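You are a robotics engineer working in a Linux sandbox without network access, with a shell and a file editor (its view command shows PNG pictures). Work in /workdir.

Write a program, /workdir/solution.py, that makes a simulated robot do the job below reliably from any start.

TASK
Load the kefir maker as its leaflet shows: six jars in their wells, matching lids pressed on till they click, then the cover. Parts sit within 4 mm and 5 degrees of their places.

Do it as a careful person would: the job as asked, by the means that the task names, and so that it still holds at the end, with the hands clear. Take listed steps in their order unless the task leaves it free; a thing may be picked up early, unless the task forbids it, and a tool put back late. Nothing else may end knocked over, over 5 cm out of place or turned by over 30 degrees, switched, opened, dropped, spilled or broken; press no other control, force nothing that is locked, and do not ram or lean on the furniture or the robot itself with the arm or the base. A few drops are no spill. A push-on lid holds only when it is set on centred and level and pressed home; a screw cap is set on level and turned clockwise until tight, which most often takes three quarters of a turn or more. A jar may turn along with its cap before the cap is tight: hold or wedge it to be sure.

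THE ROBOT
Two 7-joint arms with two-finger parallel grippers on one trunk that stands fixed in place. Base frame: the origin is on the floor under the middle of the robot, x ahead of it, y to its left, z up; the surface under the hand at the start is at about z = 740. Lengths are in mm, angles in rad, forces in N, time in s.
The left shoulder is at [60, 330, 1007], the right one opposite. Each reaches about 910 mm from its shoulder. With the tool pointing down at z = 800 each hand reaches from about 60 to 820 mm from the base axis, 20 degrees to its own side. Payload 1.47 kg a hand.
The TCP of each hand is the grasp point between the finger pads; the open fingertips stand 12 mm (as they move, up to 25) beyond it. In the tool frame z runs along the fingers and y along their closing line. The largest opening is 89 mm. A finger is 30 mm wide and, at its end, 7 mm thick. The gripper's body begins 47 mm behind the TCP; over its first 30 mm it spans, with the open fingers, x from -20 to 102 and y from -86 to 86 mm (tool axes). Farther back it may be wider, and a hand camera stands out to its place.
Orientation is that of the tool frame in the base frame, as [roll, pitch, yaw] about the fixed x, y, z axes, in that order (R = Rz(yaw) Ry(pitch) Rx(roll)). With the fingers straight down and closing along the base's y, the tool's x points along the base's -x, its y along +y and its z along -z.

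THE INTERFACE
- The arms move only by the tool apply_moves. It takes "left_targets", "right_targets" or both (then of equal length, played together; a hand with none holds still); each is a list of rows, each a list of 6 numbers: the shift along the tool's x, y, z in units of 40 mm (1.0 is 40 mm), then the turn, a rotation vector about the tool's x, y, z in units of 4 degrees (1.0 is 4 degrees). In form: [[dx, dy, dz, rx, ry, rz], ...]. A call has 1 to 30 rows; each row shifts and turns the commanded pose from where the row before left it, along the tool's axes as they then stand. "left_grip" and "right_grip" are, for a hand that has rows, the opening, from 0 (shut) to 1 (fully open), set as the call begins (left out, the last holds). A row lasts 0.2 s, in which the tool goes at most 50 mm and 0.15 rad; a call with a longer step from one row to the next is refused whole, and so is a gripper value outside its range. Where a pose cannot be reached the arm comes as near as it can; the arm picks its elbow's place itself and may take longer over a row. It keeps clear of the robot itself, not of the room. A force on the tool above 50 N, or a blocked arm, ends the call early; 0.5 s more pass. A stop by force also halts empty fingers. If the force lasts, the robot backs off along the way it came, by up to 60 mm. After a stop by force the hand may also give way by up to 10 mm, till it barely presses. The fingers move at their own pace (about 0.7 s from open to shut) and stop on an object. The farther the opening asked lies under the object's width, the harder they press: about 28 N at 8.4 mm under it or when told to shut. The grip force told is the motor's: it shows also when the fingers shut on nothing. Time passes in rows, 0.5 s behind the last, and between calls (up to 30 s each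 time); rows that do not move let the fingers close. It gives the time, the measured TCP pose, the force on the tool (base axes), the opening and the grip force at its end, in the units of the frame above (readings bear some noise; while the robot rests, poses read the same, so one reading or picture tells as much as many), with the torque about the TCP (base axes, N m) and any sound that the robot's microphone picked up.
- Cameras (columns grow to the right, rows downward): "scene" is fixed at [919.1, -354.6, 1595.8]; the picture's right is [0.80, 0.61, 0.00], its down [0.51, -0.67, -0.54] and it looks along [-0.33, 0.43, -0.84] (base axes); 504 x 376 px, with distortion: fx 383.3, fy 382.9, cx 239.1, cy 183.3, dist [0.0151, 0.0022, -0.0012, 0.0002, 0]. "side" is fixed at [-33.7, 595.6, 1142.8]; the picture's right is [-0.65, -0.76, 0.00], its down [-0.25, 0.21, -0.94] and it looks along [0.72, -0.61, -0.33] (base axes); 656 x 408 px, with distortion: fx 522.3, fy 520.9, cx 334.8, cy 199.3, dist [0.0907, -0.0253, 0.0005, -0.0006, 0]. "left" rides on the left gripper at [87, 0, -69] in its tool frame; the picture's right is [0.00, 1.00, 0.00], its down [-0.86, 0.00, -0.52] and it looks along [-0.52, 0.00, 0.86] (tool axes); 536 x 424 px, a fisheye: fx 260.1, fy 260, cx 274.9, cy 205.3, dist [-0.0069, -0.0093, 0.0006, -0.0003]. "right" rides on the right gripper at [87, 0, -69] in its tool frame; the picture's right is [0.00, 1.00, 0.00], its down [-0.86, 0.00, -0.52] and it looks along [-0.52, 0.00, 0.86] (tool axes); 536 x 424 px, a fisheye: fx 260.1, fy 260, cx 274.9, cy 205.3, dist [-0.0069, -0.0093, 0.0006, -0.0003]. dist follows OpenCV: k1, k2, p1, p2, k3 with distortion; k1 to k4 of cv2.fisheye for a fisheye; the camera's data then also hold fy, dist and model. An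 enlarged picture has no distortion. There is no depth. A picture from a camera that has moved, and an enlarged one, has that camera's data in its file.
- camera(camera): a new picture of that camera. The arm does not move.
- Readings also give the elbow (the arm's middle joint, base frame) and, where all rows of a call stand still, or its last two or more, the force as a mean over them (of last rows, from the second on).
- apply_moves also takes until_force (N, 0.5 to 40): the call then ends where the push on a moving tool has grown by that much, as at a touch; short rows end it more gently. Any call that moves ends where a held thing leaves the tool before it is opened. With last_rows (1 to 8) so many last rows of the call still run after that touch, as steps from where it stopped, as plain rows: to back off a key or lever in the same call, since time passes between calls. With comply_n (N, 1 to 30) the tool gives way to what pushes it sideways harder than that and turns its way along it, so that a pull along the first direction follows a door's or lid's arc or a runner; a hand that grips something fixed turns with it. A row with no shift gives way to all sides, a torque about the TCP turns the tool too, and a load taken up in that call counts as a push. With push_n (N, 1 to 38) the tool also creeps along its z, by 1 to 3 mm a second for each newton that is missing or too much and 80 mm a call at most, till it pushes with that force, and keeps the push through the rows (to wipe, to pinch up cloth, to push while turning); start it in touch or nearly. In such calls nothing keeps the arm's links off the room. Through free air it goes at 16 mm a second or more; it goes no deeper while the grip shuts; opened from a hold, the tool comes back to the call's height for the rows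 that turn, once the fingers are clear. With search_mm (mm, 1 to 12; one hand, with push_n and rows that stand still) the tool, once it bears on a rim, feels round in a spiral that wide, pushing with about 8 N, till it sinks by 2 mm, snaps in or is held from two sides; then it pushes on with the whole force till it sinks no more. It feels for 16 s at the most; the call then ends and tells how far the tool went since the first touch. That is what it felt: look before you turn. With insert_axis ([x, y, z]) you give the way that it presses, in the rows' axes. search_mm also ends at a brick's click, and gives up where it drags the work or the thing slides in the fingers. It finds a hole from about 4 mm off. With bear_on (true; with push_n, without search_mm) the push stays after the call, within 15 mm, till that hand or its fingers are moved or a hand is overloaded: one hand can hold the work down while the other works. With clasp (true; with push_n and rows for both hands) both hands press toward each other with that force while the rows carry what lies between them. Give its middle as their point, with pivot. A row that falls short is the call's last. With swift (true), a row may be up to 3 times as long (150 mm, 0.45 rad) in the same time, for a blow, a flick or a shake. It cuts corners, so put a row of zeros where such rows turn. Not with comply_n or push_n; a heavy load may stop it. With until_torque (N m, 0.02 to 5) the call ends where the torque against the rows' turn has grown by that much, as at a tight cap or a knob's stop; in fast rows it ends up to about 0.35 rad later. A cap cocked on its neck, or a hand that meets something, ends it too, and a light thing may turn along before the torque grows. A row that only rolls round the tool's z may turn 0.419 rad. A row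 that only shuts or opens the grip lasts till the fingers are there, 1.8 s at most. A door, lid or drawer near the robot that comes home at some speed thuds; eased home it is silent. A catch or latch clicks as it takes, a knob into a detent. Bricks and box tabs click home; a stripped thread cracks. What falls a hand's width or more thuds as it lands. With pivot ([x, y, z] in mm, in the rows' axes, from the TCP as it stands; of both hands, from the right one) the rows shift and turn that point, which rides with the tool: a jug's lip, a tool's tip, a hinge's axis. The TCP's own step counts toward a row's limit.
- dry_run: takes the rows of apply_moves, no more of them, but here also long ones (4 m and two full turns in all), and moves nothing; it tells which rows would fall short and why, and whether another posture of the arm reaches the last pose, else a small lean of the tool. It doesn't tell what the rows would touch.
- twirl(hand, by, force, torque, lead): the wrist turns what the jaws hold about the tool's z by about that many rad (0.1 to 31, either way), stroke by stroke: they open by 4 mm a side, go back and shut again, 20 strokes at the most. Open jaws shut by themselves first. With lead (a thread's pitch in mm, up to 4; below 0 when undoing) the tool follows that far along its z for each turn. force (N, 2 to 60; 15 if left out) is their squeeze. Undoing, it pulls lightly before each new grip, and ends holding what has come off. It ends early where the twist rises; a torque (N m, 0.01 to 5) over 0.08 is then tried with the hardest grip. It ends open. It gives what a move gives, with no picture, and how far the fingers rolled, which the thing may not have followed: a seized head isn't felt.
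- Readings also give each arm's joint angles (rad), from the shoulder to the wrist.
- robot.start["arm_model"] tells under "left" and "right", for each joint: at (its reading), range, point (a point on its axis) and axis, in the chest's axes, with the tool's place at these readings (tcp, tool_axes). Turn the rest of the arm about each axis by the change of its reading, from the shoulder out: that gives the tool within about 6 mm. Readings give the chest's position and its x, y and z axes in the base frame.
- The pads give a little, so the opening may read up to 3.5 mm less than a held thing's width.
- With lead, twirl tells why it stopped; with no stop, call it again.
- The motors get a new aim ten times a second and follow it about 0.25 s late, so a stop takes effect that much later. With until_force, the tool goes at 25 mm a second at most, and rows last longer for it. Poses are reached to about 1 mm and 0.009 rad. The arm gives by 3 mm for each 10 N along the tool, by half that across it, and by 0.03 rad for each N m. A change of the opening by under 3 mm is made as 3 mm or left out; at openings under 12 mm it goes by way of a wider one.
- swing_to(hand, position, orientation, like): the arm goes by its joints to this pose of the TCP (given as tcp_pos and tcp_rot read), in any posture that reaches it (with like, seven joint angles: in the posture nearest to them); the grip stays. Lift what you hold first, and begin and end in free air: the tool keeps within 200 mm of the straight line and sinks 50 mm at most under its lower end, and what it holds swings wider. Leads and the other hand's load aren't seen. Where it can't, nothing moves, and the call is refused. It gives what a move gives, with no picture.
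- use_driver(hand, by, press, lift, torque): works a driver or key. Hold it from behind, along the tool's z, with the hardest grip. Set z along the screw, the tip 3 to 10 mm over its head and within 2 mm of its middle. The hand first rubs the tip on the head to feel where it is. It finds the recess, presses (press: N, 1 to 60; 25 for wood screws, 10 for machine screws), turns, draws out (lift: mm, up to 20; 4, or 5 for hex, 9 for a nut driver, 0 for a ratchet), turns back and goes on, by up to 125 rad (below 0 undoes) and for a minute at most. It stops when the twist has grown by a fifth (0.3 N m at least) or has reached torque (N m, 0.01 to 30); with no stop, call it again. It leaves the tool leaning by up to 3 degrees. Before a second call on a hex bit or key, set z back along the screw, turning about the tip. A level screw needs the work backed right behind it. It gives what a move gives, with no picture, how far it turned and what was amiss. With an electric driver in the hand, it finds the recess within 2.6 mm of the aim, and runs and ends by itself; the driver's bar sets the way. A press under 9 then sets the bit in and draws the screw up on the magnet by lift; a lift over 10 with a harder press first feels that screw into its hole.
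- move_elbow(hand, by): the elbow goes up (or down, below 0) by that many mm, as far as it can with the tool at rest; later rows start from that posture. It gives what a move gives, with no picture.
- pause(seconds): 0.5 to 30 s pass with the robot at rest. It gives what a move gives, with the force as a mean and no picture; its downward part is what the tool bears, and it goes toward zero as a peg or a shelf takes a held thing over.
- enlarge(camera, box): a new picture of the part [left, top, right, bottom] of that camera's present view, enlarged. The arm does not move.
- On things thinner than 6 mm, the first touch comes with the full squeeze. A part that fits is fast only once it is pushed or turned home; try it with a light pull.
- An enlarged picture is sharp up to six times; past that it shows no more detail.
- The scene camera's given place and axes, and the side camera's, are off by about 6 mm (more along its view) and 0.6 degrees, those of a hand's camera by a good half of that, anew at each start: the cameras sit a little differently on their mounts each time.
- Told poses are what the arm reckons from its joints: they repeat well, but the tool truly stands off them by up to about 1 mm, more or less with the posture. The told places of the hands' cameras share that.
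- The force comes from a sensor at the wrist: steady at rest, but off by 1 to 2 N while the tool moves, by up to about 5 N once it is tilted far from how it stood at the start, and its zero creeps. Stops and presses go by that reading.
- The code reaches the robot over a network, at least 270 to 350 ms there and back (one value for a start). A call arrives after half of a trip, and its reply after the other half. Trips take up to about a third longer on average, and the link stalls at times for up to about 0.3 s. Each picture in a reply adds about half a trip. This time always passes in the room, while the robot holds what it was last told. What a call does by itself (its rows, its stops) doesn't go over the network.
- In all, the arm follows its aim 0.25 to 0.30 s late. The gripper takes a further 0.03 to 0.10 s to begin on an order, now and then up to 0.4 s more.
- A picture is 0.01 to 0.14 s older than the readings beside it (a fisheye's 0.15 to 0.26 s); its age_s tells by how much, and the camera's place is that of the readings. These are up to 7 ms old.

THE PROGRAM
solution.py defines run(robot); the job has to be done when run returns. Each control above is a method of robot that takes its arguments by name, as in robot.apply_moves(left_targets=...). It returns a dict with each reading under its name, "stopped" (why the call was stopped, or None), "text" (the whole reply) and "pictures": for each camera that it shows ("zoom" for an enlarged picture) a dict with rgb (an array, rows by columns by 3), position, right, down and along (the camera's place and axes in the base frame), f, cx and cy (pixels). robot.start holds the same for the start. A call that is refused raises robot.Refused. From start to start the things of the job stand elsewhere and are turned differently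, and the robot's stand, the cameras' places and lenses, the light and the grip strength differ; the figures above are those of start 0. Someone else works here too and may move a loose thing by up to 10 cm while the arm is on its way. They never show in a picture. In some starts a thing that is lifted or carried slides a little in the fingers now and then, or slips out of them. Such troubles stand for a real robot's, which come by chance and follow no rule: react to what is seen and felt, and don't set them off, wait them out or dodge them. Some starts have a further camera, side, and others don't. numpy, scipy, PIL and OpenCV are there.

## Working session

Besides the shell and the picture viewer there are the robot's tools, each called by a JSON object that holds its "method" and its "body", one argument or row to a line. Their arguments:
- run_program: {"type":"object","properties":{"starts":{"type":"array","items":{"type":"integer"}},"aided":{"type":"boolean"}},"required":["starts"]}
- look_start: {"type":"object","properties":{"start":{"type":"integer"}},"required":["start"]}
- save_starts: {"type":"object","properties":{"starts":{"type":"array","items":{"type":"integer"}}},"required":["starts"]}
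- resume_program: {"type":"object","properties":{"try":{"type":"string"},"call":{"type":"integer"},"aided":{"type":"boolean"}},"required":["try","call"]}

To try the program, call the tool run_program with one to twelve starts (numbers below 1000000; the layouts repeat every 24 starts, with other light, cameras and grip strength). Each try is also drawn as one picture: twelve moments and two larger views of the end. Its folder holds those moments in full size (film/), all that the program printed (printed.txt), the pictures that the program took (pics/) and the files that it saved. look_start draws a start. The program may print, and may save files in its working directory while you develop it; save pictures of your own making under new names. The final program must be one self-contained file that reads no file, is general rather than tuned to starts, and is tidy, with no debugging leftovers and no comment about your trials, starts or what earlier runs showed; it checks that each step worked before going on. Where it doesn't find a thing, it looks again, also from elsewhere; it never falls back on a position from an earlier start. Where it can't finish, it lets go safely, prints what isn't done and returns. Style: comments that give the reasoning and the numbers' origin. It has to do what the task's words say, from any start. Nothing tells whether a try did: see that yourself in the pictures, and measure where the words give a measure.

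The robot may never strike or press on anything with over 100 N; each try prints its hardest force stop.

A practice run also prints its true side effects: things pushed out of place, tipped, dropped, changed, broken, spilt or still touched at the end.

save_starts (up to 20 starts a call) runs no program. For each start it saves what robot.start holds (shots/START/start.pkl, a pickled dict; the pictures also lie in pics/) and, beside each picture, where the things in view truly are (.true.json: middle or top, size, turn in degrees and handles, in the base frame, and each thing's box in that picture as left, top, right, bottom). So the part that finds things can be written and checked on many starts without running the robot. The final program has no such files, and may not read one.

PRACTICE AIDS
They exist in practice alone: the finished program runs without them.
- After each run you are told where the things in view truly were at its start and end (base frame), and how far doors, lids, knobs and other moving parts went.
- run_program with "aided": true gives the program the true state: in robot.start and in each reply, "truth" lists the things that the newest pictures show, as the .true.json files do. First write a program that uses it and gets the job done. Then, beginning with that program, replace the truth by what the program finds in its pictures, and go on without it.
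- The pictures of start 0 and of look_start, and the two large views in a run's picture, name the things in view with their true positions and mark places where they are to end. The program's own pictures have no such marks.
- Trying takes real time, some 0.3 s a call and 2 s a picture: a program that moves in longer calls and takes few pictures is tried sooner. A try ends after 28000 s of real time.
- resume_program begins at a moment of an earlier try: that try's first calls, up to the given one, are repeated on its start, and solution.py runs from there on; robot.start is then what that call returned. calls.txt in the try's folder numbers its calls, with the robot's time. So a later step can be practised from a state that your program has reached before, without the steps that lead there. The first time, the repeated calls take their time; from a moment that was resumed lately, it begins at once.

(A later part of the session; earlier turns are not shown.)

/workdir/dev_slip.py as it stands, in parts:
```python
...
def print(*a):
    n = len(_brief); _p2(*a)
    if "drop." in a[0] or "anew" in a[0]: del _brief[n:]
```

```bash
cd /workdir && python3 - <<'E'
from PIL import Image
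import glob
fs=sorted(glob.glob('runs/029_start79/pics/*.png'),key=lambda f:int(f.split('/')[-1].split('_')[0]))[-8:]
print(fs)
ims=[Image.open(f) for f in fs]
W,H=ims[0].size
o=Image.new('RGB',(W*3,H*3))
for i,m in enumerate(ims): o.paste(m,((i%3)*W,(i//3)*H))
o.save('/tmp/end79.png')
E
sed -n '72,112p' runs/029_start69/calls.txt | tr '\n' ';'; echo; ls runs/029_start69/pics | grep png | tr '\n' ' '
```

```text
['runs/029_start79/pics/848_left.png', 'runs/029_start79/pics/853_right.png', 'runs/029_start79/pics/855_right.png', 'runs/029_start79/pics/857_right.png', 'runs/029_start79/pics/863_left.png', 'runs/029_start79/pics/865_left.png', 'runs/029_start79/pics/868_left.png', 'runs/029_start79/pics/874_left.png']
72 165.9 s apply_moves;73 167.0 s swing_to;74 167.3 s dry_run;75 171.3 s apply_moves;76 171.6 s camera;77 175.4 s apply_moves;78 175.7 s camera;79 177.5 s apply_moves;80 181.4 s apply_moves;81 181.7 s camera;82 184.9 s apply_moves;83 186.1 s apply_moves;84 189.2 s apply_moves;85 190.8 s apply_moves;86 208.2 s apply_moves;87 209.2 s apply_moves;88 213.8 s apply_moves;89 215.1 s apply_moves;90 220.8 s apply_moves;91 222.0 s apply_moves;92 224.2 s apply_moves;93 225.5 s apply_moves;94 229.1 s apply_moves;95 230.1 s swing_to;96 232.8 s apply_moves;97 233.0 s camera;98 236.2 s apply_moves;99 236.5 s camera;100 239.6 s apply_moves;101 239.9 s camera;102 243.9 s apply_moves;103 246.9 s apply_moves;104 248.6 s swing_to;105 251.1 s apply_moves;106 251.3 s camera;107 254.5 s apply_moves;108 254.8 s camera;109 257.9 s apply_moves;110 258.2 s camera;111 269.6 s apply_moves;112 271.3 s swing_to;
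000_left.png 000_right.png 000_scene.png 000_side.png 011_right.png 014_right.png 016_right.png 023_left.png 025_left.png 028_left.png 031_left.png 033_left.png 036_left.png 040_right.png 043_right.png 046_right.png 048_right.png 051_right.png 057_right.png 060_right.png 064_right.png 072_right.png 078_right.png 080_right.png 084_right.png 091_right.png 097_right.png 100_right.png 103_right.png 123_right.png 125_right.png 127_right.png 133_left.png 135_left.png 137_left.png 143_left.png 145_left.png 149_left.png 156_left.png 161_left.png 163_left.png 167_left.png 173_left.png 180_right.png 182_right.png 186_right.png 192_right.png 198_right.png 200_right.png 203_right.png 210_right.png 216_right.png 218_right.png 223_right.png 229_right.png 240_left.png 242_left.png 246_left.png 252_left.png 262_left.png 264_left.png 267_left.png 274_left.png 283_left.png 285_left.png 294_left.png 296_left.png 298_left.png 304_right.png 306_right.png 308_right.png 313_right.png 315_right.png 319_right.png 325_right.png 336_right.png 338_right.png 341_right.png 348_right.png 358_right.png 360_right.png 363_right.png 369_right.png 380_left.png 382_left.png 385_left.png 391_left.png 
```

View /tmp/end79.png

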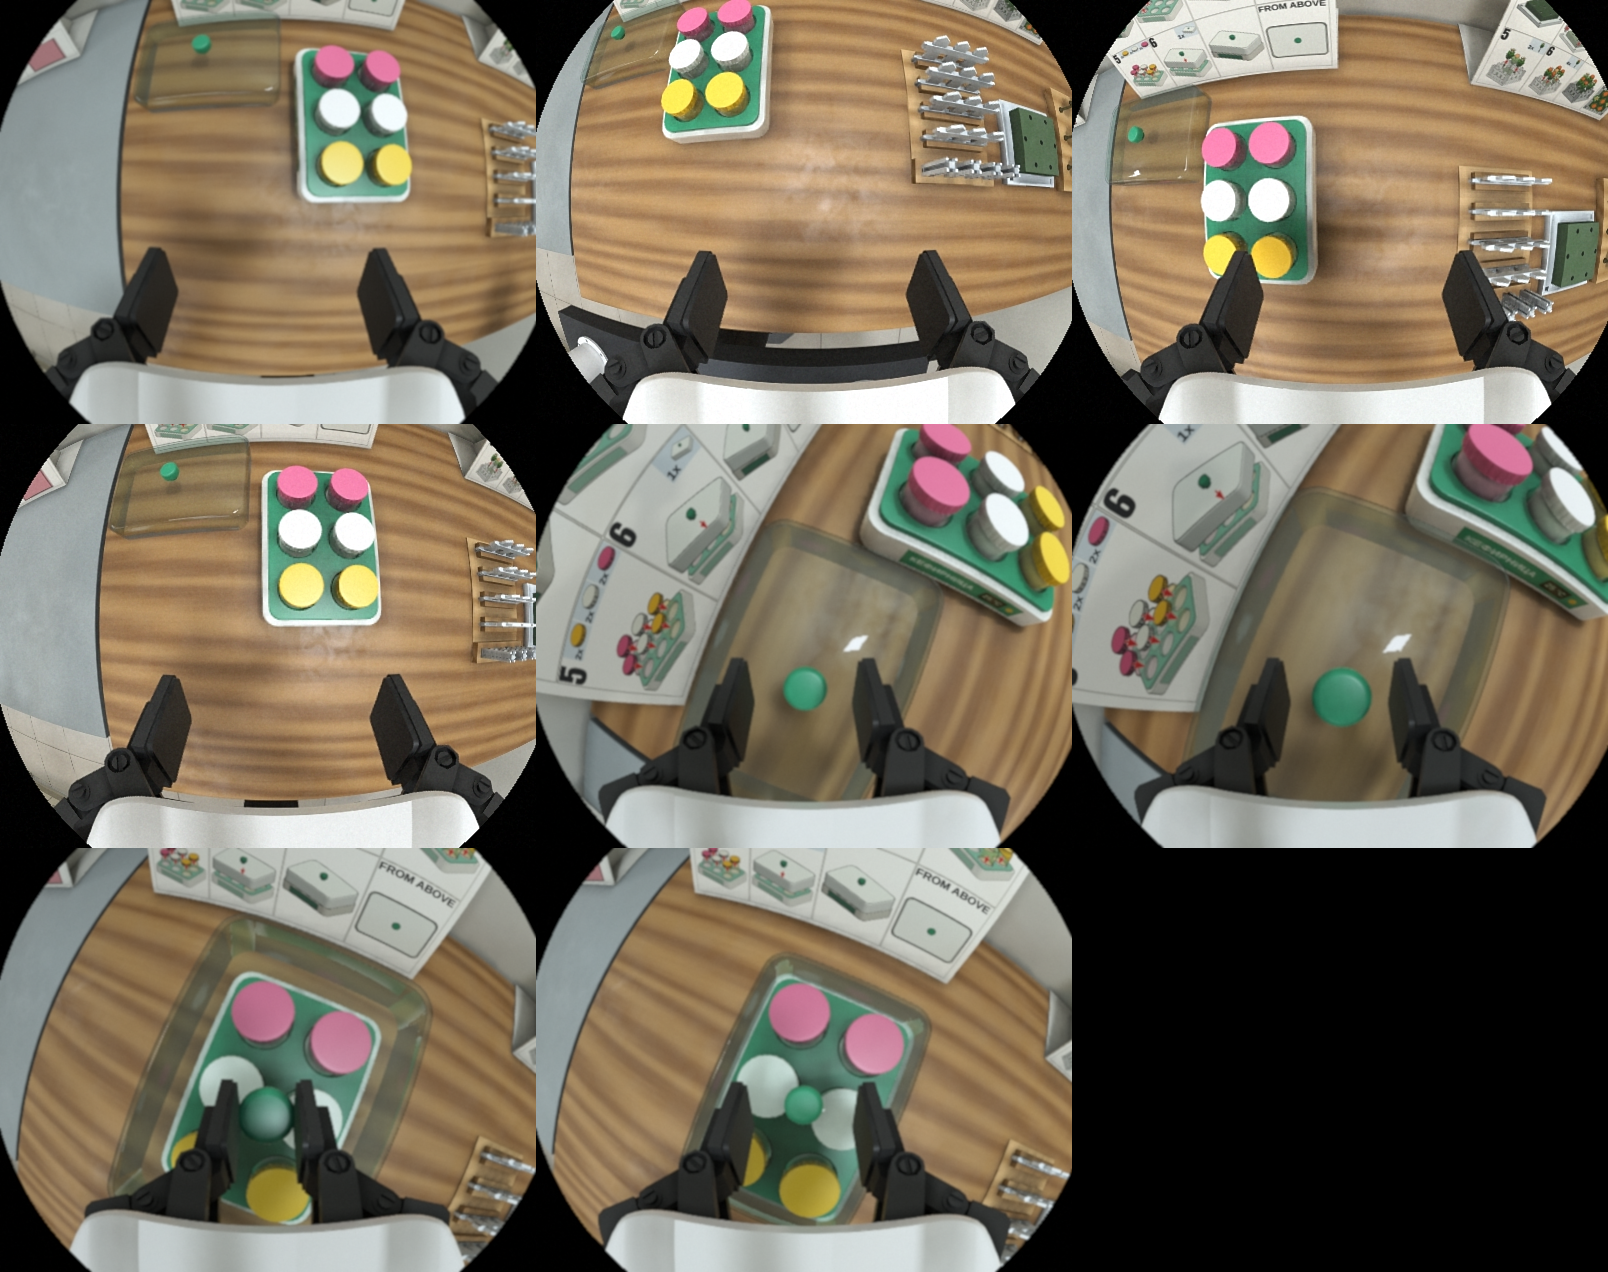

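```bash
cd /workdir && python3 - <<'E'
from PIL import Image, ImageDraw
import glob
def L(s): return sorted([f for f in glob.glob('runs/029_start%d/pics/*.png'%s) if '/000_' not in f],key=lambda f:int(f.split('/')[-1].split('_')[0]))
a=L(69); b=L(73)
print([f.split('/')[-1] for f in b])
i=[k for k,f in enumerate(a) if '/100_' in f][0]
fs=a[i:i+3]
# the held view before the second survey in 73
n=[int(f.split('/')[-1].split('_')[0]) for f in b]
fs+=b[14+5*4+1:14+5*4+7]
ims=[Image.open(f).convert('RGB') for f in fs]
W,H=ims[0].size
o=Image.new('RGB',(W*3,H*3))
for k,(m,f) in enumerate(zip(ims,fs)):
    ImageDraw.Draw(m).text((4,4),f[9:],fill=(255,255,0)); o.paste(m,((k%3)*W,(k//3)*H))
o.save('/tmp/tr.png')
E
```

```text
['011_right.png', '014_right.png', '017_right.png', '023_left.png', '026_left.png', '028_left.png', '031_left.png', '033_left.png', '036_left.png', '041_right.png', '043_right.png', '046_right.png', '049_right.png', '056_right.png', '058_right.png', '062_right.png', '070_right.png', '076_right.png', '078_right.png', '084_right.png', '091_right.png', '097_right.png', '100_right.png', '103_right.png', '110_right.png', '116_right.png', '118_right.png', '122_right.png', '129_right.png', '135_right.png', '137_right.png', '140_right.png', '147_right.png', '153_right.png', '155_right.png', '159_right.png', '170_right.png', '172_right.png', '174_right.png', '180_left.png', '182_left.png', '184_left.png', '191_right.png', '193_right.png', '197_right.png', '203_right.png', '210_left.png', '212_left.png', '215_left.png', '222_left.png', '232_left.png', '234_left.png', '237_left.png', '243_left.png', '253_left.png', '255_left.png', '260_left.png', '266_left.png', '276_left.png', '278_left.png', '281_left.png', '288_left.png', '297_left.png', '299_left.png', '303_left.png',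 '309_left.png', '319_left.png', '321_left.png', '324_left.png', '330_left.png', '340_left.png', '342_left.png', '345_left.png', '351_left.png']
```

View /tmp/tr.png

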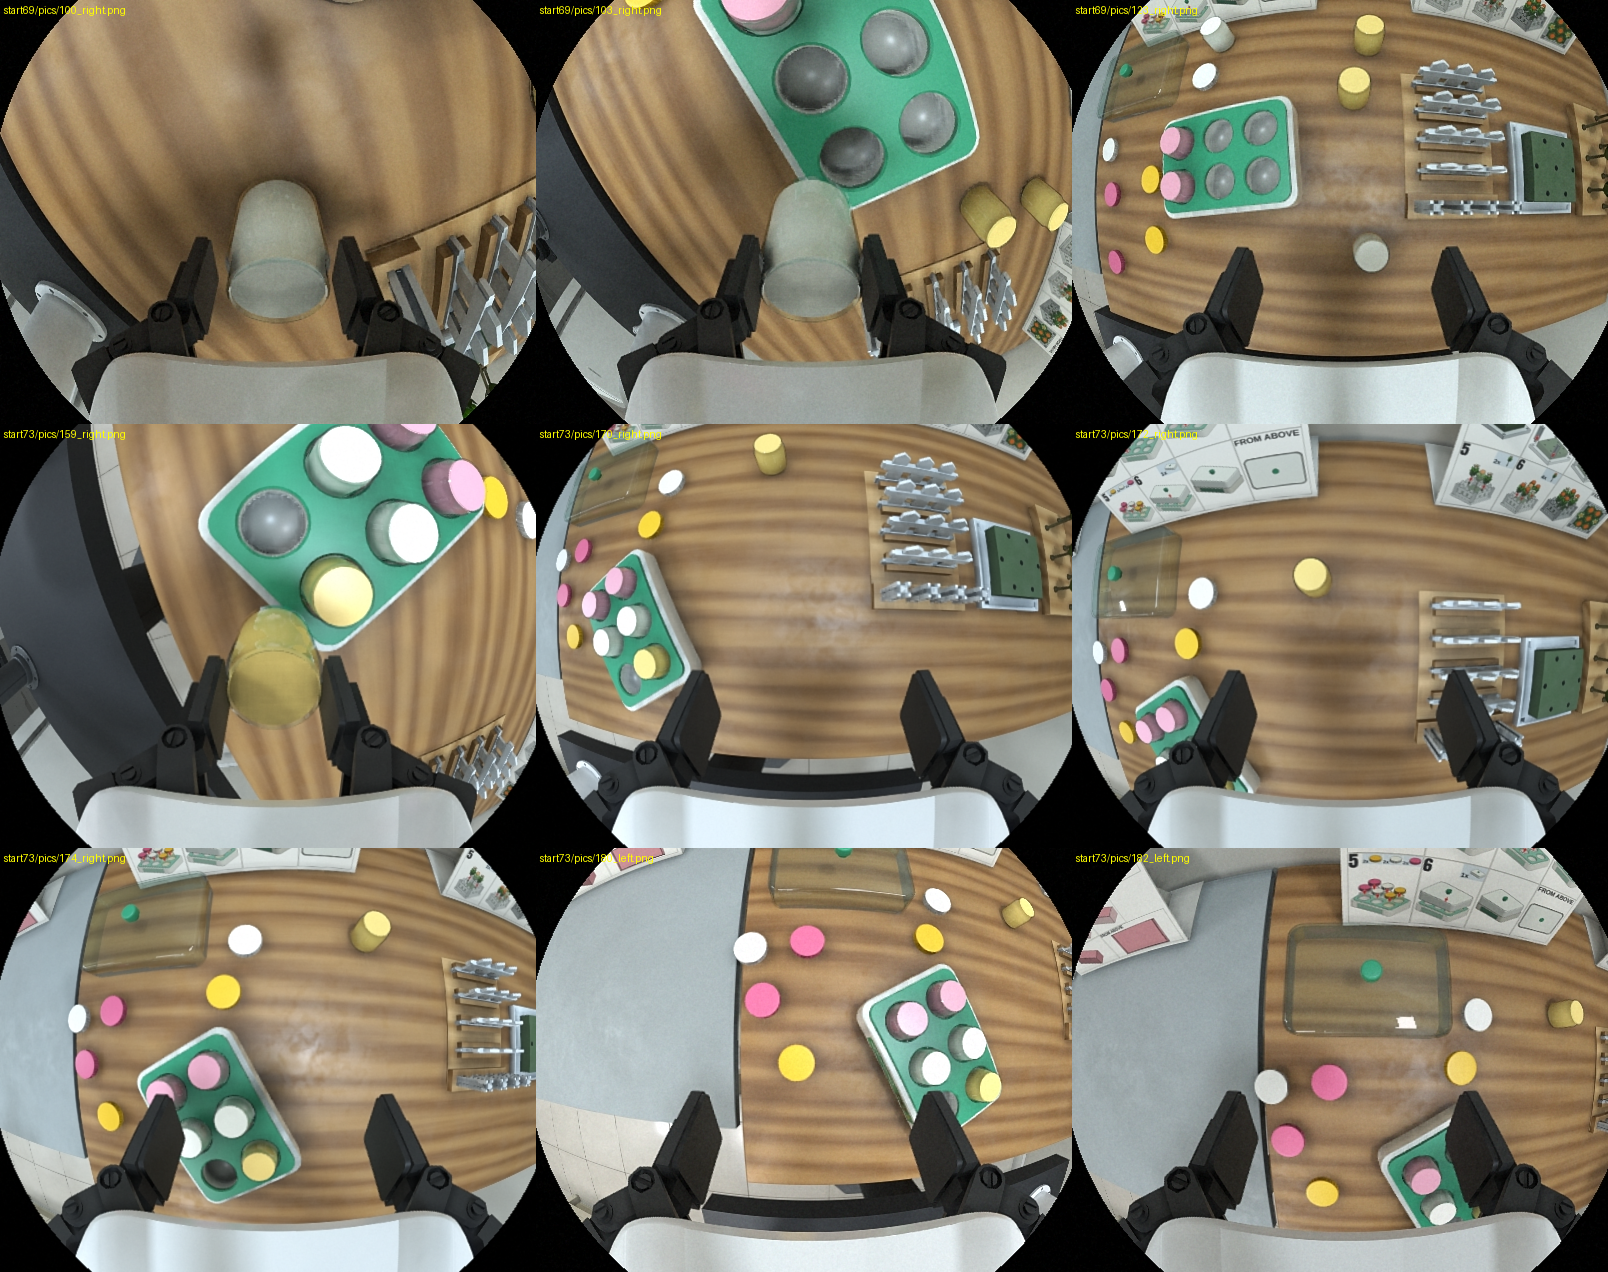

